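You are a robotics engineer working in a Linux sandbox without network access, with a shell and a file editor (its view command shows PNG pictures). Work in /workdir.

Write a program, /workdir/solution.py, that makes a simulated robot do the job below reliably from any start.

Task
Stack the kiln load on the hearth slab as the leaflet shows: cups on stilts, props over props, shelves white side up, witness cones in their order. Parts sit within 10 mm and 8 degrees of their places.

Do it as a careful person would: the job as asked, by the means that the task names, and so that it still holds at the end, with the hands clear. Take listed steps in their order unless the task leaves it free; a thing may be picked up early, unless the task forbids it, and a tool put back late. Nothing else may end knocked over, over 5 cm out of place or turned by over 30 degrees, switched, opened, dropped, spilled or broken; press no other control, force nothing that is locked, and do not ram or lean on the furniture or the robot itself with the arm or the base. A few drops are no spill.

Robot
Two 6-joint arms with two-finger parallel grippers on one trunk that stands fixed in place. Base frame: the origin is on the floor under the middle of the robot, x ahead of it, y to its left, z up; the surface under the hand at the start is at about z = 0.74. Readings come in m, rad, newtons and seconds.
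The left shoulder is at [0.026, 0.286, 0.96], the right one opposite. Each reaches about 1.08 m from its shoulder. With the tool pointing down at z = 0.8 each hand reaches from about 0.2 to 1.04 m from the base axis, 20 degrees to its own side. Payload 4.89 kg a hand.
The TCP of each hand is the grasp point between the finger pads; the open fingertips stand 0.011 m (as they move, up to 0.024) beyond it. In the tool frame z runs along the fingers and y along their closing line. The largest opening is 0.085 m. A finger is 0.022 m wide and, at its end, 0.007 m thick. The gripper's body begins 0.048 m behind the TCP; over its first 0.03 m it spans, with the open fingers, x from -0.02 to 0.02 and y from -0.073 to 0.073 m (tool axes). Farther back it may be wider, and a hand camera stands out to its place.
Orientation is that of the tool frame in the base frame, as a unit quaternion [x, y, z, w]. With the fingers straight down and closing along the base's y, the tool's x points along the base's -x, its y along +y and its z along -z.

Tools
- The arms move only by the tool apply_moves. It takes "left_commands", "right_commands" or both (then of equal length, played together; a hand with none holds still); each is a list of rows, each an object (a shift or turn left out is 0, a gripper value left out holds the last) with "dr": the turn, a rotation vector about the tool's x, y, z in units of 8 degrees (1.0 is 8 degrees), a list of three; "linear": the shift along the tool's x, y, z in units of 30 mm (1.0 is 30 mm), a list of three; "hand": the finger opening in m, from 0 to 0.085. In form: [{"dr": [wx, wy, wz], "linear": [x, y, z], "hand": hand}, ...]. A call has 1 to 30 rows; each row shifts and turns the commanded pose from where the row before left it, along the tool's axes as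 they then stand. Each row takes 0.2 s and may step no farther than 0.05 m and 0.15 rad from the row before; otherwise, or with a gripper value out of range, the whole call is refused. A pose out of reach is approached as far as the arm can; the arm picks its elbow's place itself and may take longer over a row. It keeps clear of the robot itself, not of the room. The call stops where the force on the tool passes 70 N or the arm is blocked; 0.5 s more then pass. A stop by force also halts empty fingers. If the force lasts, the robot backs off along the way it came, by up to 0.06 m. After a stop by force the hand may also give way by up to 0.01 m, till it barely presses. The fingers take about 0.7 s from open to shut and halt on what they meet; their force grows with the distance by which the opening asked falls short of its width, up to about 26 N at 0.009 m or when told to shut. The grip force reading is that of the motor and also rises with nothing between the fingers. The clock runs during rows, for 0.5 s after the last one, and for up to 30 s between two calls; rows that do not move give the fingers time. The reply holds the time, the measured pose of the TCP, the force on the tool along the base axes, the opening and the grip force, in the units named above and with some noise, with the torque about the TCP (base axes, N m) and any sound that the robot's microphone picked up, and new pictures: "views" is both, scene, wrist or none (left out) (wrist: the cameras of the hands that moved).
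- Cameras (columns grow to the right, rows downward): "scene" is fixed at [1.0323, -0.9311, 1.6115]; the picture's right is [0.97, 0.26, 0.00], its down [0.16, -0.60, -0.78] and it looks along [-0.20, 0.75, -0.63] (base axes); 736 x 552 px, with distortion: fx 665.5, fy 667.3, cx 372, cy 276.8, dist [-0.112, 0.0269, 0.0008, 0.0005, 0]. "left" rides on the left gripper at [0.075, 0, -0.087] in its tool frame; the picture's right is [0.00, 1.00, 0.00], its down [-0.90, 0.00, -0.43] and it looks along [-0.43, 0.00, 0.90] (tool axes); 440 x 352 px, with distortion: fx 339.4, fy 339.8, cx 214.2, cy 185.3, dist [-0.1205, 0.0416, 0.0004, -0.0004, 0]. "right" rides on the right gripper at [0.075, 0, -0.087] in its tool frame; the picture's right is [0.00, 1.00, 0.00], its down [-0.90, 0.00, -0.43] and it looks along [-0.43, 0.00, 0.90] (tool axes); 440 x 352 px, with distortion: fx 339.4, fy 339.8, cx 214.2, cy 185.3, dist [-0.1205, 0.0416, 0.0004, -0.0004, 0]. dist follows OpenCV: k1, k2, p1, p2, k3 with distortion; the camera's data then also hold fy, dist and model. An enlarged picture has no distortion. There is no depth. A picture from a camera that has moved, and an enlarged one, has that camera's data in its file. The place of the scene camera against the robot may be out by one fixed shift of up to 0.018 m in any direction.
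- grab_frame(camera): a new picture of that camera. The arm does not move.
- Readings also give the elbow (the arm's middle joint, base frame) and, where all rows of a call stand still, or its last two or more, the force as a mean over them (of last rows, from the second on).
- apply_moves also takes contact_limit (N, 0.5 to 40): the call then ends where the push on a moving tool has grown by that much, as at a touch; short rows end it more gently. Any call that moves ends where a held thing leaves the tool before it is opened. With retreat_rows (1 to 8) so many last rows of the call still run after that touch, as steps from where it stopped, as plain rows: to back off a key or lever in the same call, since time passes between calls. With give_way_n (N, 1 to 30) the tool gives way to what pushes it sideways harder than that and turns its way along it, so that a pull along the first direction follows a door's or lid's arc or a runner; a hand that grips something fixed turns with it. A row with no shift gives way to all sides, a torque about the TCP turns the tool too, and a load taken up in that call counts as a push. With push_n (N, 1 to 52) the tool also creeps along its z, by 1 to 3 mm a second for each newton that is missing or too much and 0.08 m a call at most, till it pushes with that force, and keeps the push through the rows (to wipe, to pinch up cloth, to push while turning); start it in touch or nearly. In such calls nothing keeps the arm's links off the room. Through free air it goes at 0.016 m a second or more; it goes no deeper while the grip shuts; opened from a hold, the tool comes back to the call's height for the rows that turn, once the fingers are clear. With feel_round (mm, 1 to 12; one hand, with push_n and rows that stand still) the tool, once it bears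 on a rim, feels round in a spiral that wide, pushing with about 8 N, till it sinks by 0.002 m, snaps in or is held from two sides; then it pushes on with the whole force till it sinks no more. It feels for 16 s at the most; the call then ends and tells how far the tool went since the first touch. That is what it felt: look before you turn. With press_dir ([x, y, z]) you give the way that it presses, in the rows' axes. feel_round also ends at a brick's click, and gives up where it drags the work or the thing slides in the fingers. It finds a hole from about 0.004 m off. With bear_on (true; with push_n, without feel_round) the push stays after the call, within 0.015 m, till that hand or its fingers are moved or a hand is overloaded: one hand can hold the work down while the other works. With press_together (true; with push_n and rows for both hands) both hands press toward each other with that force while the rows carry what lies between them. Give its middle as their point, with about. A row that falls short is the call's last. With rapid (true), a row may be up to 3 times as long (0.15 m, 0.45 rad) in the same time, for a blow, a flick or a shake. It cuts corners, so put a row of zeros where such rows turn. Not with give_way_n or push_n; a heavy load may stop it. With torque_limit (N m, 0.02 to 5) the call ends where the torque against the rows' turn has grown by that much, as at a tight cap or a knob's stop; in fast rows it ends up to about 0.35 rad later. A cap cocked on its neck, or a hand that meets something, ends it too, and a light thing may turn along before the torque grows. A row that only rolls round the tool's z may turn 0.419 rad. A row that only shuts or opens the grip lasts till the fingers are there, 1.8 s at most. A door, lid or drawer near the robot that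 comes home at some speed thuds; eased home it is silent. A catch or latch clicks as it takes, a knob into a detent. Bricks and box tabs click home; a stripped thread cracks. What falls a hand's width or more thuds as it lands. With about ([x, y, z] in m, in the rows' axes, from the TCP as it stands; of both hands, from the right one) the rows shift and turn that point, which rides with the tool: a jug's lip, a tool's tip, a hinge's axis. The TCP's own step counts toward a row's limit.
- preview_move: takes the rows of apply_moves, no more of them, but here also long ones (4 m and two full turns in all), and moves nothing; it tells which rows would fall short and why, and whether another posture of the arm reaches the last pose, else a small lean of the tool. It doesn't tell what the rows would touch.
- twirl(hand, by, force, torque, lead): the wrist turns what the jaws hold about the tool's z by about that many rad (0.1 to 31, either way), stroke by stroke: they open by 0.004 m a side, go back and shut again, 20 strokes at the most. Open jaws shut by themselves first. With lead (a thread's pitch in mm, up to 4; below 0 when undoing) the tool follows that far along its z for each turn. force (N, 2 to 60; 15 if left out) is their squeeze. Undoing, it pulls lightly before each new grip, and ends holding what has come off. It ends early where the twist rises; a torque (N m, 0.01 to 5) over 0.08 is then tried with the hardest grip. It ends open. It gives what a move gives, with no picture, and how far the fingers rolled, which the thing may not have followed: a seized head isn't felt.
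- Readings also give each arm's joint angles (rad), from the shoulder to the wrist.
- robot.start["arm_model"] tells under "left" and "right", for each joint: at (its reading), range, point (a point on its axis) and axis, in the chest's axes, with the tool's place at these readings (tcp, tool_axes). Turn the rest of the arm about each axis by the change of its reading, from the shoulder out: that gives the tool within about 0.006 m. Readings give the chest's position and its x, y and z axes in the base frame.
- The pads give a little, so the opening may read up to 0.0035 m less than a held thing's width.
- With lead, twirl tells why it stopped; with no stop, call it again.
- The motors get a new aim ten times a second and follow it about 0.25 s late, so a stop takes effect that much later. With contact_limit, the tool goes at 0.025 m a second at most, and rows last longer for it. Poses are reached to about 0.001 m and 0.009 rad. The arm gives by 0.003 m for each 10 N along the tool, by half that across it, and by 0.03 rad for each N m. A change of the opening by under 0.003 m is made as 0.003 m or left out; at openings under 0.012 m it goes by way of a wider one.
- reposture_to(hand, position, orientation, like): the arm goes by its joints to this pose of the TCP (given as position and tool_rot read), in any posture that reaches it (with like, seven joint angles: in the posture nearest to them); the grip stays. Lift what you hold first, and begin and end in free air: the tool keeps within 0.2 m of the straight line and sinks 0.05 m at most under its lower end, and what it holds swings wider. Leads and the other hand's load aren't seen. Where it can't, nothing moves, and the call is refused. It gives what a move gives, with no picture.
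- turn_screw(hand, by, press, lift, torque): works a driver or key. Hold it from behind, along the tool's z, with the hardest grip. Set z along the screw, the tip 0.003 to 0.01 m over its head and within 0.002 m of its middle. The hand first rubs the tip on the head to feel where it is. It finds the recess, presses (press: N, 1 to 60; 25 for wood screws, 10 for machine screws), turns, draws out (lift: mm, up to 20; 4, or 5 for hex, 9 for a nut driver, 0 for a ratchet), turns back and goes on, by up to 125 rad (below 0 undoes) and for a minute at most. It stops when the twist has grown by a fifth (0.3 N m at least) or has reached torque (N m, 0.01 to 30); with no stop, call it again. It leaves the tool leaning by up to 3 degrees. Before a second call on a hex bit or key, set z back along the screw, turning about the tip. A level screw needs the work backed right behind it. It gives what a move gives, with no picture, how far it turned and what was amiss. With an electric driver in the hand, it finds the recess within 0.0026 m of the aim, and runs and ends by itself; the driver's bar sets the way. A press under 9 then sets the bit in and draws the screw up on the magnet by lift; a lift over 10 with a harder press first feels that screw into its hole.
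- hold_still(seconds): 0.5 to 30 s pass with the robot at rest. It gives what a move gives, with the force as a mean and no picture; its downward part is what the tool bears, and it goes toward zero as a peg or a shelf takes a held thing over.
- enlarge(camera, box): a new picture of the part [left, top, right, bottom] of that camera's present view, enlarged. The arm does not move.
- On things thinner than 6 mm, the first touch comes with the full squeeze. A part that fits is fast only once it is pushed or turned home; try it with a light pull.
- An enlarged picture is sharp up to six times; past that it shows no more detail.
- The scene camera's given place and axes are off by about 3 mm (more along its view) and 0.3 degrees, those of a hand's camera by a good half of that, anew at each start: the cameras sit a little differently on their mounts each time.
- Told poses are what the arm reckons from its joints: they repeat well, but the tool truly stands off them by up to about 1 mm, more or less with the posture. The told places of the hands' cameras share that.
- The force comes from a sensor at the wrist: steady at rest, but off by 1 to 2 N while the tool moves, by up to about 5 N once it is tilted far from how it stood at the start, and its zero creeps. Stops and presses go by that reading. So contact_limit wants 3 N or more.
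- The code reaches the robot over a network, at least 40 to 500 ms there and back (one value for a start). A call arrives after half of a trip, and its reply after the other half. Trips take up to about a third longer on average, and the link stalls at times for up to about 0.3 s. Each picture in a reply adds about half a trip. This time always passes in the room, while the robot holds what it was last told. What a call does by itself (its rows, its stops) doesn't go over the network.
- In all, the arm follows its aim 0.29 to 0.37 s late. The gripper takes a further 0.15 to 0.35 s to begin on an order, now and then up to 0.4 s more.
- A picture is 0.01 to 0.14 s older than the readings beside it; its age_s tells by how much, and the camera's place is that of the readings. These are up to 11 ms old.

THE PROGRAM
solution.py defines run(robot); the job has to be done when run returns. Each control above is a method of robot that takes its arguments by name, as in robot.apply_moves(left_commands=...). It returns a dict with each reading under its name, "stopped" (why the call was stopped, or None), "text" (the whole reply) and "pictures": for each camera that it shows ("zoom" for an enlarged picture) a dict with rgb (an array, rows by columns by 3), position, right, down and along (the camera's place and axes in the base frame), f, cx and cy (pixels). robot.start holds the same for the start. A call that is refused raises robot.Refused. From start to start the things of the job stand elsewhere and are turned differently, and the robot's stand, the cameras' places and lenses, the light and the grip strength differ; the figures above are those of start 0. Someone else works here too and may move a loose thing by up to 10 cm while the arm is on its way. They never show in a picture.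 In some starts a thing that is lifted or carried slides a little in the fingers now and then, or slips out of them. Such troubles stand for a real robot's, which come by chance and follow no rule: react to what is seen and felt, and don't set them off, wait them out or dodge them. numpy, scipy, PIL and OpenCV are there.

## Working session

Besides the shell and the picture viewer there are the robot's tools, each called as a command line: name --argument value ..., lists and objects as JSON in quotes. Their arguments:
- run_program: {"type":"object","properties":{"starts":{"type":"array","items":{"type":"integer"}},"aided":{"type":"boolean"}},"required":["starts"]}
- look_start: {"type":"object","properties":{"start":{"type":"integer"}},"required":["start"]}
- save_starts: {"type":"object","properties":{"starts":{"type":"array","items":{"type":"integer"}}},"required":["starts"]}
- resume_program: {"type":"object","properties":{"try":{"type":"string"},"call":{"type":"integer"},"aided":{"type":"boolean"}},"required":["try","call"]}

Start 0 reads:
t: 0.0
left_position: [0.4361, 0.1854, 1.0417]
left_tool_rot: [0.0, 1.0, -0.001, -0.001]
left_force: [0.0, 0.0, 0.0]
left_ft_torque: [0.0, 0.0, 0.0]
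left_opening: 0.0853
left_grip_force: 0.0
left_joint angles: [0.25, -0.134, 0.0, 1.957, 1.82, 1.569, 0.25]
left_elbow: [0.003, 0.427, 1.3809]
right_position: [0.5852, -0.2135, 1.0397]
right_tool_rot: [0.0, 1.0, 0.0, 0.0]
right_force: [0.0, 0.0, 0.0]
right_ft_torque: [0.0, 0.0, 0.0]
right_opening: 0.0853
right_grip_force: 0.2
right_joint angles: [0.134, 0.162, 0.0, 1.66, 1.822, 1.571, 0.134]
right_elbow: [0.1269, -0.404, 1.379]
chest position: [0.0, -0.0, 0.9601]
chest axes: [[1.0, 0.0, 0.0], [0.0, 1.0, 0.0], [0.0, 0.0, 1.0]]
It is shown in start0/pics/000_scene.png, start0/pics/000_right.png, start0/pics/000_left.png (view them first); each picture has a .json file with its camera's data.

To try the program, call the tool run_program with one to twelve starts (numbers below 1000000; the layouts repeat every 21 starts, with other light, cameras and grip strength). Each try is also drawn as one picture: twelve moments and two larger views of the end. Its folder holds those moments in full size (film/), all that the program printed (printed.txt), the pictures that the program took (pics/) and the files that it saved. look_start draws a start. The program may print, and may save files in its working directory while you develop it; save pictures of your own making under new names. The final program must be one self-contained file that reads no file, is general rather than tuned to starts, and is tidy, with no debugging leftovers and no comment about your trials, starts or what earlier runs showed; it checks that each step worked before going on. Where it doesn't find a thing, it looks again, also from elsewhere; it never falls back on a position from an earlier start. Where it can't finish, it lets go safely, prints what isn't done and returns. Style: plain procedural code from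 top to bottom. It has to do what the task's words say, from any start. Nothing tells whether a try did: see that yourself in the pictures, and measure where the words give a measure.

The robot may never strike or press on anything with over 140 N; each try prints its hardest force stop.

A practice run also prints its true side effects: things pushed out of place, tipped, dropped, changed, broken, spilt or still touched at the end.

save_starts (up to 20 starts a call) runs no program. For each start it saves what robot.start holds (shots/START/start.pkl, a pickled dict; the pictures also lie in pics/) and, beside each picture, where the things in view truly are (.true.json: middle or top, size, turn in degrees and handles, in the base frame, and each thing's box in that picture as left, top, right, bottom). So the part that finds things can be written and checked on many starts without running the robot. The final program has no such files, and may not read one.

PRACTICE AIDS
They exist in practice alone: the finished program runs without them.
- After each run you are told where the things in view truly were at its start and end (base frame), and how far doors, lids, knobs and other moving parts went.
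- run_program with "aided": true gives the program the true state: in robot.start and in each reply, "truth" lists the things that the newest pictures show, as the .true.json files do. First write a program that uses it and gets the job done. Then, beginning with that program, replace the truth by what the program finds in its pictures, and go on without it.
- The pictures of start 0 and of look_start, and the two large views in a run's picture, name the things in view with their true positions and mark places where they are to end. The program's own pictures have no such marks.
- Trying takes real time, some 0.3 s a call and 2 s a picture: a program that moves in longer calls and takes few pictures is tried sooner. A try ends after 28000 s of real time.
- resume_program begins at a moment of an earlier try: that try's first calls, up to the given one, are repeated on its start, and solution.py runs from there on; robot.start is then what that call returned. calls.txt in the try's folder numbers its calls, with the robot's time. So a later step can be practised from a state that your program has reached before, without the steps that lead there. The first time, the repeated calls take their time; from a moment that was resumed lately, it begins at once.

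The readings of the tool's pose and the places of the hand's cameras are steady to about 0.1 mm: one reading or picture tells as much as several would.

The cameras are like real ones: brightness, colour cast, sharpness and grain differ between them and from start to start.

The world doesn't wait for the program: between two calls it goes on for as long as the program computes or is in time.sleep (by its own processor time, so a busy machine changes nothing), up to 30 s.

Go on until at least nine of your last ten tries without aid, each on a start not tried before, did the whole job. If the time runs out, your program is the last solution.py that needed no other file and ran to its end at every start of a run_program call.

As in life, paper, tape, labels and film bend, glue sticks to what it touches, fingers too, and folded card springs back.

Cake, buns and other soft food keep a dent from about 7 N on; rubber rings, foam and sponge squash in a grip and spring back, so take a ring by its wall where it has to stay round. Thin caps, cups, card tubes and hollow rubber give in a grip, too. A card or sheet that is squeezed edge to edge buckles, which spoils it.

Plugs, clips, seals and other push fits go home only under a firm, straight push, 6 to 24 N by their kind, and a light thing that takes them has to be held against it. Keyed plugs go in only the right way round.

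```bash
cd /workdir; ls -laR . | head -50; for f in start0/pics/*.json; do echo $f; cat $f; echo; done; nproc; free -g; python3 -V; pip list 2>/dev/null
```

```text
.:
total 16
drwxr-xr-x  4 agent agent 4096 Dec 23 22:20 .
drwxr-xr-x 22 root  root  4096 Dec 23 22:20 ..
drwxr-xr-x  2 agent agent 4096 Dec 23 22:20 pics
drwxr-xr-x  3 agent agent 4096 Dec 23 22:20 start0

./pics:
total 8
drwxr-xr-x 2 agent agent 4096 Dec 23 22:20 .
drwxr-xr-x 4 agent agent 4096 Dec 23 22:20 ..

./start0:
total 12
drwxr-xr-x 3 agent agent 4096 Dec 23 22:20 .
drwxr-xr-x 4 agent agent 4096 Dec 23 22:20 ..
drwxr-xr-x 2 agent agent 4096 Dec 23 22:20 pics

./start0/pics:
total 984
drwxr-xr-x 2 agent agent   4096 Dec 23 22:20 .
drwxr-xr-x 3 agent agent   4096 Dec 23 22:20 ..
-rw-r--r-- 1 agent agent    274 Jan  1  1970 000_left.json
-rw-r--r-- 1 agent agent 207052 Jan  1  1970 000_left.png
-rw-r--r-- 1 agent agent    272 Jan  1  1970 000_right.json
-rw-r--r-- 1 agent agent 241844 Jan  1  1970 000_right.png
-rw-r--r-- 1 agent agent    273 Jan  1  1970 000_scene.json
-rw-r--r-- 1 agent agent 528576 Jan  1  1970 000_scene.png
start0/pics/000_left.json
{"position": [0.3607, 0.1852, 1.13], "right": [-0.0004, 1.0, -0.0022], "down": [0.9034, 0.0013, 0.4287], "along": [0.4287, -0.0019, -0.9034], "f": 339.4, "cx": 214.2, "cy": 185.3, "fy": 339.8, "dist": [-0.1205, 0.0416, 0.0004, -0.0004, 0], "model": "radial", "age_s": 0.046}
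start0/pics/000_right.json
{"position": [0.51, -0.2141, 1.1271], "right": [-0.0011, 1.0, -0.0001], "down": [0.9029, 0.001, 0.4298], "along": [0.4298, 0.0003, -0.9029], "f": 339.4, "cx": 214.2, "cy": 185.3, "fy": 339.8, "dist": [-0.1205, 0.0416, 0.0004, -0.0004, 0], "model": "radial", "age_s": 0.05}
start0/pics/000_scene.json
{"position": [1.0323, -0.9311, 1.6115], "right": [0.9669, 0.255, 0.0], "down": [0.1595, -0.6047, -0.7804], "along": [-0.199, 0.7546, -0.6253], "f": 665.5, "cx": 372.0, "cy": 276.8, "fy": 667.3, "dist": [-0.112, 0.0269, 0.0008, 0.0005, 0], "model": "radial", "age_s": 0.043}
2
               total        used        free      shared  buff/cache   available
Mem:               3           0           3           0           0           3
Swap:              0           0           0
Python 3.13.15
```

View /workdir/start0/pics/000_scene.png

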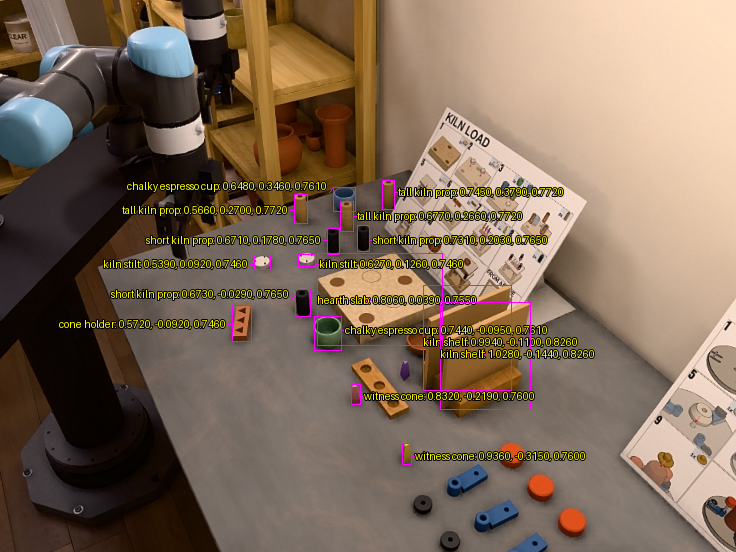

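View /workdir/start0/pics/000_right.png

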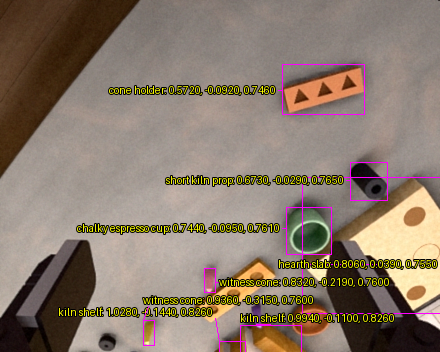

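View /workdir/start0/pics/000_left.png

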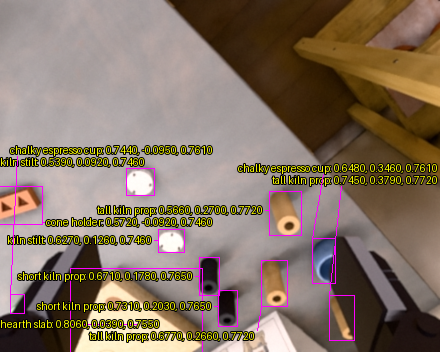

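save_starts --starts '[0,1,2,3,4,5,6,7,8,9,10,11,12,13,14,15,16,17,18,19]'

```text
shots/0: start.pkl, pics/000_scene.true.json, pics/000_right.true.json, pics/000_left.true.json
shots/1: start.pkl, pics/000_scene.true.json, pics/000_right.true.json, pics/000_left.true.json
shots/2: start.pkl, pics/000_scene.true.json, pics/000_right.true.json, pics/000_left.true.json
shots/3: start.pkl, pics/000_scene.true.json, pics/000_right.true.json, pics/000_left.true.json
shots/4: start.pkl, pics/000_scene.true.json, pics/000_right.true.json, pics/000_left.true.json
shots/5: start.pkl, pics/000_scene.true.json, pics/000_right.true.json, pics/000_left.true.json
shots/6: start.pkl, pics/000_scene.true.json, pics/000_right.true.json, pics/000_left.true.json
shots/7: start.pkl, pics/000_scene.true.json, pics/000_right.true.json, pics/000_left.true.json
shots/8: start.pkl, pics/000_scene.true.json, pics/000_right.true.json, pics/000_left.true.json
shots/9: start.pkl, pics/000_scene.true.json, pics/000_right.true.json, pics/000_left.true.json
shots/10: start.pkl, pics/000_scene.true.json, pics/000_right.true.json, pics/000_left.true.json
shots/11: start.pkl, pics/000_scene.true.json, pics/000_right.true.json, pics/000_left.true.json
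shots/12: start.pkl, pics/000_scene.true.json, pics/000_right.true.json, pics/000_left.true.json
shots/13: start.pkl, pics/000_scene.true.json, pics/000_right.true.json, pics/000_left.true.json
shots/14: start.pkl, pics/000_scene.true.json, pics/000_right.true.json, pics/000_left.true.json
shots/15: start.pkl, pics/000_scene.true.json, pics/000_right.true.json, pics/000_left.true.json
shots/16: start.pkl, pics/000_scene.true.json, pics/000_right.true.json, pics/000_left.true.json
shots/17: start.pkl, pics/000_scene.true.json, pics/000_right.true.json, pics/000_left.true.json
shots/18: start.pkl, pics/000_scene.true.json, pics/000_right.true.json, pics/000_left.true.json
shots/19: start.pkl, pics/000_scene.true.json, pics/000_right.true.json, pics/000_left.true.json
```

```bash
cd /workdir; python3 -c "
import numpy, scipy, cv2, PIL; print(numpy.__version__, scipy.__version__, cv2.__version__, PIL.__version__)"; python3 -m pip list 2>/dev/null; python3 -c "import matplotlib" ; python3 -c "import sklearn"; python3 -c "import torch"; python3 -c "import numba"; which gcc g++ cc
```

```text
2.3.5 1.16.1 4.12.0 12.3.0Traceback (most recent call last):
  File "<string>", line 1, in <module>
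    import matplotlib
ModuleNotFoundError: No module named 'matplotlib'
Traceback (most recent call last):
  File "<string>", line 1, in <module>
    import sklearn
ModuleNotFoundError: No module named 'sklearn'
Traceback (most recent call last):
  File "<string>", line 1, in <module>
    import torch
ModuleNotFoundError: No module named 'torch'
Traceback (most recent call last):
  File "<string>", line 1, in <module>
    import numba
ModuleNotFoundError: No module named 'numba'
which: no gcc in (/usr/local/sbin:/usr/local/bin:/usr/sbin:/usr/bin:/sbin:/bin)
which: no g++ in (/usr/local/sbin:/usr/local/bin:/usr/sbin:/usr/bin:/sbin:/bin)
which: no cc in (/usr/local/sbin:/usr/local/bin:/usr/sbin:/usr/bin:/sbin:/bin)
```

```bash
cd /workdir; ls shots shots/0 shots/0/pics; cat shots/0/pics/000_scene.true.json; echo; python3 -c "
import pickle
d=pickle.load(open('shots/0/start.pkl','rb'))
for k,v in d.items():
    if k=='pictures':
        for c,p in v.items(): print(c,{a:(b.shape if hasattr(b,'shape') and a=='rgb' else b) for a,b in p.items()})
    else: print(k,repr(v))
"
```

```text
shots:
0
1
10
11
12
13
14
15
16
17
18
19
2
3
4
5
6
7
8
9

shots/0:
pics
start.pkl

shots/0/pics:
000_left.json
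000_left.png
000_left.true.json
000_right.json
000_right.png
000_right.true.json
000_scene.json
000_scene.png
000_scene.true.json
{"time_s": 0.0, "things": [{"name": "hearth slab", "centre": [0.806, 0.039, 0.755], "size": [0.18, 0.18, 0.03], "yaw": -46.0, "tilt": 0, "foot_top_z": [0.74, 0.77], "box": [317, 253, 442, 345]}, {"name": "tall kiln prop", "centre": [0.677, 0.266, 0.772], "size": [0.026, 0.026, 0.065], "yaw": 133.0, "tilt": 0, "foot_top_z": [0.74, 0.805], "box": [340, 201, 353, 231]}, {"name": "short kiln prop", "centre": [0.731, 0.203, 0.765], "size": [0.026, 0.026, 0.05], "yaw": 157.0, "tilt": 0, "foot_top_z": [0.74, 0.79], "box": [357, 225, 369, 251]}, {"name": "tall kiln prop", "centre": [0.745, 0.379, 0.772], "size": [0.026, 0.026, 0.065], "yaw": 122.0, "tilt": 0, "foot_top_z": [0.74, 0.805], "box": [382, 180, 394, 209]}, {"name": "short kiln prop", "centre": [0.671, 0.178, 0.765], "size": [0.026, 0.026, 0.05], "yaw": 41.0, "tilt": 0, "foot_top_z": [0.74, 0.79], "box": [327, 228, 339, 254]}, {"name": "tall kiln prop", "centre": [0.566, 0.27, 0.772], "size": [0.026, 0.026, 0.065], "yaw": 167.0, "tilt": 0, "foot_top_z": [0.74, 0.805], "box": [294, 194, 307, 223]}, {"name": "short kiln prop", "centre": [0.673, -0.029, 0.765], "size": [0.026, 0.026, 0.05], "yaw": 67.0, "tilt": 0, "foot_top_z": [0.74, 0.79], "box": [295, 289, 310, 316]}, {"name": "kiln stilt", "centre": [0.627, 0.126, 0.746], "size": [0.034, 0.034, 0.013], "yaw": -160.0, "tilt": 0, "foot_top_z": [0.74, 0.753], "box": [298, 254, 315, 266]}, {"name": "chalky espresso cup", "centre": [0.648, 0.346, 0.761], "size": [0.05, 0.048, 0.042], "yaw": 104.0, "tilt": 0, "foot_top_z": [0.74, 0.782], "box": [333, 187, 355, 211]}, {"name": "kiln stilt", "centre": [0.539, 0.092, 0.746], "size": [0.034, 0.034, 0.013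], "yaw": 114.0, "tilt": 0, "foot_top_z": [0.74, 0.753], "box": [254, 255, 270, 269]}, {"name": "chalky espresso cup", "centre": [0.744, -0.095, 0.761], "size": [0.05, 0.048, 0.042], "yaw": -66.0, "tilt": 0, "foot_top_z": [0.74, 0.782], "box": [314, 316, 341, 350]}, {"name": "kiln shelf", "centre": [0.994, -0.11, 0.826], "size": [0.16, 0.16, 0.009], "yaw": 135.0, "tilt": 90, "foot_top_z": [0.746, 0.906], "box": [423, 285, 511, 390]}, {"name": "kiln shelf", "centre": [1.028, -0.144, 0.826], "size": [0.16, 0.16, 0.009], "yaw": 135.0, "tilt": 90, "foot_top_z": [0.746, 0.906], "box": [440, 302, 530, 409]}, {"name": "cone holder", "centre": [0.572, -0.092, 0.746], "size": [0.086, 0.027, 0.013], "yaw": 107.0, "tilt": 0, "foot_top_z": [0.74, 0.753], "box": [232, 305, 251, 341]}, {"name": "witness cone", "centre": [0.936, -0.315, 0.76], "size": [0.016, 0.014, 0.04], "yaw": 172.0, "tilt": 0, "foot_top_z": [0.74, 0.78], "box": [402, 443, 411, 464]}, {"name": "witness cone", "centre": [0.832, -0.219, 0.76], "size": [0.016, 0.014, 0.04], "yaw": -96.0, "tilt": 0, "foot_top_z": [0.74, 0.78], "box": [351, 384, 360, 404]}]}
stopped None
text 't: 0.0\nleft_position: [0.4361, 0.1854, 1.0417]\nleft_tool_rot: [0.0, 1.0, -0.001, -0.001]\nleft_force: [0.0, 0.0, 0.0]\nleft_ft_torque: [0.0, 0.0, 0.0]\nleft_opening: 0.0853\nleft_grip_force: 0.0\nleft_joint angles: [0.25, -0.134, 0.0, 1.957, 1.82, 1.569, 0.25]\nleft_elbow: [0.003, 0.427, 1.3809]\nright_position: [0.5852, -0.2135, 1.0397]\nright_tool_rot: [0.0, 1.0, 0.0, 0.0]\nright_force: [0.0, 0.0, 0.0]\nright_ft_torque: [0.0, 0.0, 0.0]\nright_opening: 0.0853\nright_grip_force: 0.2\nright_joint angles: [0.134, 0.162, 0.0, 1.66, 1.822, 1.571, 0.134]\nright_elbow: [0.1269, -0.404, 1.379]\nchest position: [0.0, -0.0, 0.9601]\nchest axes: [[1.0, 0.0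, 0.0], [0.0, 1.0, 0.0], [0.0, 0.0, 1.0]]'
t 0.0
left_position [0.4361, 0.1854, 1.0417]
left_tool_rot [0.0, 1.0, -0.001, -0.001]
left_force [0.0, 0.0, 0.0]
left_ft_torque [0.0, 0.0, 0.0]
left_opening 0.0853
left_grip_force 0.0
left_joint angles [0.25, -0.134, 0.0, 1.957, 1.82, 1.569, 0.25]
left_elbow [0.003, 0.427, 1.3809]
right_position [0.5852, -0.2135, 1.0397]
right_tool_rot [0.0, 1.0, 0.0, 0.0]
right_force [0.0, 0.0, 0.0]
right_ft_torque [0.0, 0.0, 0.0]
right_opening 0.0853
right_grip_force 0.2
right_joint angles [0.134, 0.162, 0.0, 1.66, 1.822, 1.571, 0.134]
right_elbow [0.1269, -0.404, 1.379]
chest position [0.0, -0.0, 0.9601]
chest axes [[1.0, 0.0, 0.0], [0.0, 1.0, 0.0], [0.0, 0.0, 1.0]]
scene {'position': array([ 1.0323, -0.9311,  1.6115]), 'right': array([0.9669, 0.255 , 0.    ]), 'down': array([ 0.1595, -0.6047, -0.7804]), 'along': array([-0.199 ,  0.7546, -0.6253]), 'f': 665.5, 'cx': 372.0, 'cy': 276.8, 'fy': 667.3, 'dist': array([-0.112 ,  0.0269,  0.0008,  0.0005,  0.    ]), 'model': 'radial', 'age_s': 0.043, 'rgb': (552, 736, 3)}
right {'position': array([ 0.51  , -0.2141,  1.1271]), 'right': array([-1.1e-03,  1.0e+00, -1.0e-04]), 'down': array([0.9029, 0.001 , 0.4298]), 'along': array([ 4.298e-01,  3.000e-04, -9.029e-01]), 'f': 339.4, 'cx': 214.2, 'cy': 185.3, 'fy': 339.8, 'dist': array([-0.1205,  0.0416,  0.0004, -0.0004,  0.    ]), 'model': 'radial', 'age_s': 0.05, 'rgb': (352, 440, 3)}
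left {'position': array([0.3607, 0.1852, 1.13  ]), 'right': array([-4.0e-04,  1.0e+00, -2.2e-03]), 'down': array([0.9034, 0.0013, 0.4287]), 'along': array([ 0.4287, -0.0019, -0.9034]), 'f': 339.4, 'cx': 214.2, 'cy': 185.3, 'fy': 339.8, 'dist': array([-0.1205,  0.0416,  0.0004, -0.0004,  0.    ]), 'model': 'radial', 'age_s': 0.046, 'rgb': (352, 440, 3)}
arm_model {'left': {'at': [0.24941, -0.13509, 0.0, 1.95634, 1.8202, 1.56888, 0.24923], 'range': [[-2.96706, 2.96706], [-1.65806, 1.95477], [0.0, 0.0], [0.03491, 2.86234], [-1.15192, 4.76475], [-2.96706, 2.96706], [-3.05433, 3.05433]], 'point': [[0.06, 0.42, 0.0], [0.026, 0.2863, 0.0], [0.026, 0.2863, 0.0], [0.0028, 0.4273, 0.4211], [0.3708, 0.3336, 0.324], [0.3395, 0.2106, 0.324], [0.4363, 0.1857, 0.2239]], 'axis': [[0.0, 0.0, -1.0], [0.2468, 0.9691, 0.0], [0.0, 0.0, 0.0], [0.2468, 0.9691, 0.0], [-0.2468, -0.9691, 0.0], [0.9691, -0.2468, -0.001], [0.0014, 0.0015, 1.0]], 'slides': [False, False, False, False, False, False, False], 'tcp': [0.4361, 0.1855, 0.0819], 'tool_axes': [[-1.0, 0.0001, 0.0014], [0.0001, 1.0, -0.0015], [-0.0014, -0.0015, -1.0]]}, 'right': {'at': [0.13456, 0.16266, 0.0, 1.66033, 1.82282, 1.5708, 0.13422], 'range': [[-2.96706, 2.96706], [-1.65806, 1.95477], [0.0, 0.0], [0.03491, 2.86234], [-1.15192, 4.76475], [-2.96706, 2.96706], [-3.05433, 3.05433]], 'point': [[0.06, -0.42, 0.0], [0.0415, -0.2833, 0.0], [0.0415, -0.2833, 0.0], [0.1272, -0.4038, 0.4194], [0.5034, -0.3529, 0.3216], [0.4864, -0.227, 0.3216], [0.5855, -0.2136, 0.2216]], 'axis': [[0.0, 0.0, 1.0], [-0.1342, 0.991, 0.0], [0.0, 0.0, 0.0], [-0.1342, 0.991, 0.0], [0.1342, -0.991, 0.0], [-0.991, -0.1342, 0.0], [0.0, 0.0001, -1.0]], 'slides': [False, False, False, False, False, False, False], 'tcp': [0.5855, -0.2136, 0.0796], 'tool_axes': [[-1.0, -0.0004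, 0.0], [-0.0004, 1.0, 0.0001], [0.0, 0.0001, -1.0]]}}
```

save_starts --starts '[20]'

```text
shots/20: start.pkl, pics/000_scene.true.json, pics/000_right.true.json, pics/000_left.true.json
```

```bash
cd /workdir; mkdir -p tmp; python3 -c "
import pickle, numpy as np, cv2, json
from PIL import Image
ims=[]
for s in range(21):
    d=pickle.load(open(f'shots/{s}/start.pkl','rb'))
    ims.append(d['pictures']['scene']['rgb'])
    print(s, d['left_position'], d['right_position'], d['chest position'], d['pictures']['scene']['position'], d['pictures']['scene']['along'], d['pictures']['scene']['f'], d['pictures']['left']['f'],d['pictures']['right']['f'], d['pictures']['scene']['rgb'].shape, d['pictures']['left']['rgb'].shape)
for k in range(0,21,4):
    g=ims[k:k+4]
    while len(g)<4: g.append(g[0]*0)
    Image.fromarray(np.vstack([np.hstack(g[:2]),np.hstack(g[2:])])).save(f'tmp/ov{k}.png')
"
python3 -c "
import json
for s in range(21):
    T={}
    for c in ['scene','left','right']:
        for t in json.load(open(f'/workdir/shots/{s}/pics/000_{c}.true.json'))['things']:
            T[(t['name'],tuple(t['centre']))]=t
    if s<4:
        print('---',s)
        for k,t in sorted(T.items()): print(t['name'],t['centre'],t['size'],t['yaw'],t['tilt'],t['foot_top_z'],{a:b for a,b in t.items() if a not in ['name','centre','size','yaw','tilt','foot_top_z','box']})
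"
```

```text
0 [0.4361, 0.1854, 1.0417] [0.5852, -0.2135, 1.0397] [0.0, -0.0, 0.9601] [ 1.0323 -0.9311  1.6115] [-0.199   0.7546 -0.6253] 665.5 339.4 339.4 (552, 736, 3) (352, 440, 3)
1 [0.5247, 0.197, 1.0079] [0.5201, -0.2087, 1.0698] [-0.0001, -0.0, 0.96] [ 0.9917 -0.8629  1.7623] [-0.235   0.6672 -0.7068] 665.5 339.4 339.4 (552, 736, 3) (352, 440, 3)
2 [0.4281, 0.2037, 1.0268] [0.5044, -0.2447, 1.0826] [-0.0, -0.0001, 0.9601] [ 0.958  -0.6127  1.5397] [-0.2197  0.6254 -0.7487] 552.2 339.4 339.4 (552, 736, 3) (352, 440, 3)
3 [0.4386, 0.1803, 1.0782] [0.5105, -0.2318, 1.0878] [-0.0002, -0.0001, 0.96] [ 0.7253 -0.6917  1.5177] [-0.0117  0.6803 -0.7328] 543.9 339.4 339.4 (552, 736, 3) (352, 440, 3)
4 [0.4381, 0.1817, 1.0182] [0.5062, -0.24, 1.0548] [-0.0001, -0.0, 0.9601] [ 0.869  -0.7704  1.9052] [-0.0724  0.5843 -0.8083] 665.5 339.4 339.4 (552, 736, 3) (352, 440, 3)
5 [0.6831, 0.2081, 1.0213] [0.5296, -0.1822, 1.0284] [-0.0002, 0.0002, 0.9601] [0.1728 0.1403 1.6332] [ 0.6086 -0.1762 -0.7737] 548.6 339.4 339.4 (552, 736, 3) (352, 440, 3)
6 [0.4294, 0.2021, 1.0843] [0.5984, -0.3427, 1.011] [-0.0, -0.0001, 0.9601] [ 1.146  -0.6688  1.4216] [-0.4731  0.6355 -0.6102] 530.2 339.4 339.4 (552, 736, 3) (352, 440, 3)
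7 [0.5822, 0.1983, 1.0077] [0.5449, -0.2883, 1.0621] [-0.0001, 0.0, 0.9602] [ 1.0053 -0.5735  1.5798] [-0.2903  0.5511 -0.7823] 566.1 339.4 339.4 (552, 736, 3) (352, 440, 3)
8 [0.6392, 0.2101, 1.0176] [0.5532, -0.2307, 1.0917] [0.0001, -0.0, 0.9599] [ 0.7622 -0.8614  1.7881] [ 0.0118  0.6767 -0.7361] 665.5 339.4 339.4 (552, 736, 3) (352, 440, 3)
9 [0.6142, 0.1624, 1.0416] [0.6983, -0.3926, 0.9973] [-0.0, 0.0, 0.9601] [-0.2741  0.036   2.2652] [ 0.5834 -0.036  -0.8114] 665.5 339.4 339.4 (552, 736, 3) (352, 440, 3)
10 [0.4178, 0.2248, 1.0794] [0.6801, -0.297, 1.0587] [-0.0001, -0.0, 0.9601] [ 1.03   -0.9053  1.6599] [-0.2805  0.6753 -0.6821] 665.5 339.4 339.4 (552, 736, 3) (352, 440, 3)
11 [0.5196, 0.2102, 1.058] [0.5943, -0.3145, 1.0914] [0.0001, 0.0001, 0.96] [ 0.9169 -0.646   1.5393] [-0.2013  0.6527 -0.7304] 563.0 339.4 339.4 (552, 736, 3) (352, 440, 3)
12 [0.427, 0.2062, 1.0316] [0.6786, -0.2342, 1.0462] [0.0, 0.0, 0.9599] [ 0.9534 -0.7727  1.36  ] [-0.2533  0.7874 -0.562 ] 552.6 339.4 339.4 (552, 736, 3) (352, 440, 3)
13 [0.4234, 0.214, 1.0144] [0.6757, -0.3277, 1.0067] [0.0001, -0.0001, 0.9599] [ 0.9265 -0.7879  1.3926] [-0.1995  0.8005 -0.5651] 576.8 339.4 339.4 (552, 736, 3) (352, 440, 3)
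14 [0.4346, 0.1883, 1.0436] [0.6532, -0.2578, 1.0262] [0.0, 0.0, 0.96] [ 1.0275 -0.7139  1.3353] [-0.3215  0.7863 -0.5276] 613.8 339.4 339.4 (552, 736, 3) (352, 440, 3)
15 [0.6425, 0.2335, 1.0495] [0.5386, -0.1548, 1.0117] [0.0, 0.0, 0.9599] [ 0.8964 -0.5428  1.6264] [-0.1809  0.5277 -0.8299] 534.6 339.4 339.4 (552, 736, 3) (352, 440, 3)
16 [0.5325, 0.1751, 0.9938] [0.6756, -0.3328, 1.0561] [-0.0, 0.0, 0.9601] [ 1.0358 -0.8805  1.8261] [-0.2048  0.6523 -0.7297] 665.5 339.4 339.4 (552, 736, 3) (352, 440, 3)
17 [0.4345, 0.1903, 1.0887] [0.625, -0.3081, 1.0268] [-0.0001, 0.0001, 0.9599] [ 0.8458 -0.7517  1.3746] [-0.119   0.7805 -0.6137] 590.3 339.4 339.4 (552, 736, 3) (352, 440, 3)
18 [0.4258, 0.208, 1.0088] [0.6585, -0.2819, 0.9864] [-0.0, 0.0001, 0.9598] [0.2623 0.0556 1.6234] [ 0.5707 -0.0541 -0.8194] 473.5 339.4 339.4 (552, 736, 3) (352, 440, 3)
19 [0.4337, 0.1926, 1.0723] [0.5288, -0.1864, 1.0715] [0.0, -0.0001, 0.9601] [ 0.7611 -0.7097  1.3497] [ 0.0302  0.8038 -0.5941] 593.5 339.4 339.4 (552, 736, 3) (352, 440, 3)
20 [0.4294, 0.2015, 1.0218] [0.6612, -0.2544, 1.0893] [0.0, -0.0001, 0.9602] [ 0.9567 -0.5733  1.5543] [-0.2766  0.6069 -0.7451] 568.8 339.4 339.4 (552, 736, 3) (352, 440, 3)
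--- 0
chalky espresso cup [0.648, 0.346, 0.761] [0.05, 0.048, 0.042] 104.0 0 [0.74, 0.782] {}
chalky espresso cup [0.744, -0.095, 0.761] [0.05, 0.048, 0.042] -66.0 0 [0.74, 0.782] {}
cone holder [0.572, -0.092, 0.746] [0.086, 0.027, 0.013] 107.0 0 [0.74, 0.753] {}
hearth slab [0.806, 0.039, 0.755] [0.18, 0.18, 0.03] -46.0 0 [0.74, 0.77] {}
kiln shelf [0.994, -0.11, 0.826] [0.16, 0.16, 0.009] 135.0 90 [0.746, 0.906] {}
kiln shelf [1.028, -0.144, 0.826] [0.16, 0.16, 0.009] 135.0 90 [0.746, 0.906] {}
kiln stilt [0.539, 0.092, 0.746] [0.034, 0.034, 0.013] 114.0 0 [0.74, 0.753] {}
kiln stilt [0.627, 0.126, 0.746] [0.034, 0.034, 0.013] -160.0 0 [0.74, 0.753] {}
short kiln prop [0.671, 0.178, 0.765] [0.026, 0.026, 0.05] 41.0 0 [0.74, 0.79] {}
short kiln prop [0.673, -0.029, 0.765] [0.026, 0.026, 0.05] 67.0 0 [0.74, 0.79] {}
short kiln prop [0.731, 0.203, 0.765] [0.026, 0.026, 0.05] 157.0 0 [0.74, 0.79] {}
tall kiln prop [0.566, 0.27, 0.772] [0.026, 0.026, 0.065] 167.0 0 [0.74, 0.805] {}
tall kiln prop [0.677, 0.266, 0.772] [0.026, 0.026, 0.065] 133.0 0 [0.74, 0.805] {}
tall kiln prop [0.745, 0.379, 0.772] [0.026, 0.026, 0.065] 122.0 0 [0.74, 0.805] {}
witness cone [0.832, -0.219, 0.76] [0.016, 0.014, 0.04] -96.0 0 [0.74, 0.78] {}
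witness cone [0.936, -0.315, 0.76] [0.016, 0.014, 0.04] 172.0 0 [0.74, 0.78] {}
--- 1
chalky espresso cup [0.581, -0.083, 0.761] [0.05, 0.048, 0.042] -105.0 0 [0.74, 0.782] {}
chalky espresso cup [0.674, 0.322, 0.761] [0.05, 0.048, 0.042] -97.0 0 [0.74, 0.782] {}
cone holder [0.753, -0.081, 0.746] [0.086, 0.027, 0.013] -81.0 0 [0.74, 0.753] {}
hearth slab [0.808, 0.07, 0.755] [0.18, 0.18, 0.03] -44.0 0 [0.74, 0.77] {}
kiln shelf [1.001, -0.109, 0.826] [0.16, 0.16, 0.009] 135.0 90 [0.746, 0.906] {}
kiln shelf [1.036, -0.142, 0.826] [0.16, 0.16, 0.009] 135.0 90 [0.746, 0.906] {}
kiln stilt [0.525, 0.203, 0.746] [0.034, 0.034, 0.013] 1.0 0 [0.74, 0.753] {}
kiln stilt [0.655, 0.17, 0.746] [0.034, 0.034, 0.013] -57.0 0 [0.74, 0.753] {}
short kiln prop [0.475, 0.166, 0.765] [0.026, 0.026, 0.05] -167.0 0 [0.74, 0.79] {}
short kiln prop [0.674, 0.111, 0.765] [0.026, 0.026, 0.05] 48.0 0 [0.74, 0.79] {}
short kiln prop [0.755, 0.332, 0.765] [0.026, 0.026, 0.05] -37.0 0 [0.74, 0.79] {}
tall kiln prop [0.554, 0.084, 0.772] [0.026, 0.026, 0.065] 84.0 0 [0.74, 0.805] {}
tall kiln prop [0.558, -0.005, 0.772] [0.026, 0.026, 0.065] -55.0 0 [0.74, 0.805] {}
tall kiln prop [0.705, 0.229, 0.772] [0.026, 0.026, 0.065] -94.0 0 [0.74, 0.805] {}
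witness cone [0.742, -0.249, 0.76] [0.016, 0.014, 0.04] -102.0 0 [0.74, 0.78] {}
witness cone [0.872, -0.108, 0.76] [0.016, 0.014, 0.04] -25.0 0 [0.74, 0.78] {}
--- 2
chalky espresso cup [0.552, 0.193, 0.761] [0.05, 0.048, 0.042] 72.0 0 [0.74, 0.782] {}
chalky espresso cup [0.661, 0.079, 0.761] [0.05, 0.048, 0.042] -151.0 0 [0.74, 0.782] {}
cone holder [0.644, -0.044, 0.746] [0.086, 0.027, 0.013] -138.0 0 [0.74, 0.753] {}
hearth slab [0.806, 0.028, 0.755] [0.18, 0.18, 0.03] -45.0 0 [0.74, 0.77] {}
kiln shelf [1.043, -0.117, 0.826] [0.16, 0.16, 0.009] 135.0 90 [0.746, 0.906] {}
kiln shelf [1.08, -0.147, 0.826] [0.16, 0.16, 0.009] 135.0 90 [0.746, 0.906] {}
kiln stilt [0.616, 0.251, 0.746] [0.034, 0.034, 0.013] 117.0 0 [0.74, 0.753] {}
kiln stilt [0.707, -0.126, 0.746] [0.034, 0.034, 0.013] -7.0 0 [0.74, 0.753] {}
short kiln prop [0.526, 0.031, 0.765] [0.026, 0.026, 0.05] 160.0 0 [0.74, 0.79] {}
short kiln prop [0.586, 0.006, 0.765] [0.026, 0.026, 0.05] 112.0 0 [0.74, 0.79] {}
tall kiln prop [0.569, 0.065, 0.772] [0.026, 0.026, 0.065] 151.0 0 [0.74, 0.805] {}
tall kiln prop [0.622, 0.166, 0.772] [0.026, 0.026, 0.065] 143.0 0 [0.74, 0.805] {}
tall kiln prop [0.745, 0.164, 0.772] [0.026, 0.026, 0.065] -58.0 0 [0.74, 0.805] {}
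witness cone [0.768, -0.152, 0.76] [0.016, 0.014, 0.04] 14.0 0 [0.74, 0.78] {}
witness cone [0.882, -0.083, 0.76] [0.016, 0.014, 0.04] -79.0 0 [0.74, 0.78] {}
witness cone [0.962, -0.28, 0.76] [0.016, 0.014, 0.04] 108.0 0 [0.74, 0.78] {}
--- 3
chalky espresso cup [0.567, 0.244, 0.761] [0.05, 0.048, 0.042] -97.0 0 [0.74, 0.782] {}
chalky espresso cup [0.572, 0.046, 0.761] [0.05, 0.048, 0.042] 17.0 0 [0.74, 0.782] {}
cone holder [0.682, -0.103, 0.746] [0.086, 0.027, 0.013] -120.0 0 [0.74, 0.753] {}
hearth slab [0.778, 0.062, 0.755] [0.18, 0.18, 0.03] -50.0 0 [0.74, 0.77] {}
kiln shelf [0.999, -0.14, 0.826] [0.16, 0.16, 0.009] 0.0 90 [0.746, 0.906] {}
kiln shelf [1.025, -0.181, 0.826] [0.16, 0.16, 0.009] 0.0 90 [0.746, 0.906] {}
kiln stilt [0.45, 0.062, 0.746] [0.034, 0.034, 0.013] 84.0 0 [0.74, 0.753] {}
kiln stilt [0.747, 0.336, 0.746] [0.034, 0.034, 0.013] 34.0 0 [0.74, 0.753] {}
short kiln prop [0.552, -0.038, 0.765] [0.026, 0.026, 0.05] -147.0 0 [0.74, 0.79] {}
short kiln prop [0.632, 0.197, 0.765] [0.026, 0.026, 0.05] -107.0 0 [0.74, 0.79] {}
short kiln prop [0.738, 0.236, 0.765] [0.026, 0.026, 0.05] -29.0 0 [0.74, 0.79] {}
tall kiln prop [0.531, 0.185, 0.772] [0.026, 0.026, 0.065] 127.0 0 [0.74, 0.805] {}
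tall kiln prop [0.662, 0.297, 0.772] [0.026, 0.026, 0.065] -83.0 0 [0.74, 0.805] {}
tall kiln prop [0.771, -0.18, 0.772] [0.026, 0.026, 0.065] -128.0 0 [0.74, 0.805] {}
witness cone [0.878, -0.069, 0.76] [0.016, 0.014, 0.04] 161.0 0 [0.74, 0.78] {}
witness cone [0.93, -0.039, 0.76] [0.016, 0.014, 0.04] -172.0 0 [0.74, 0.78] {}
```

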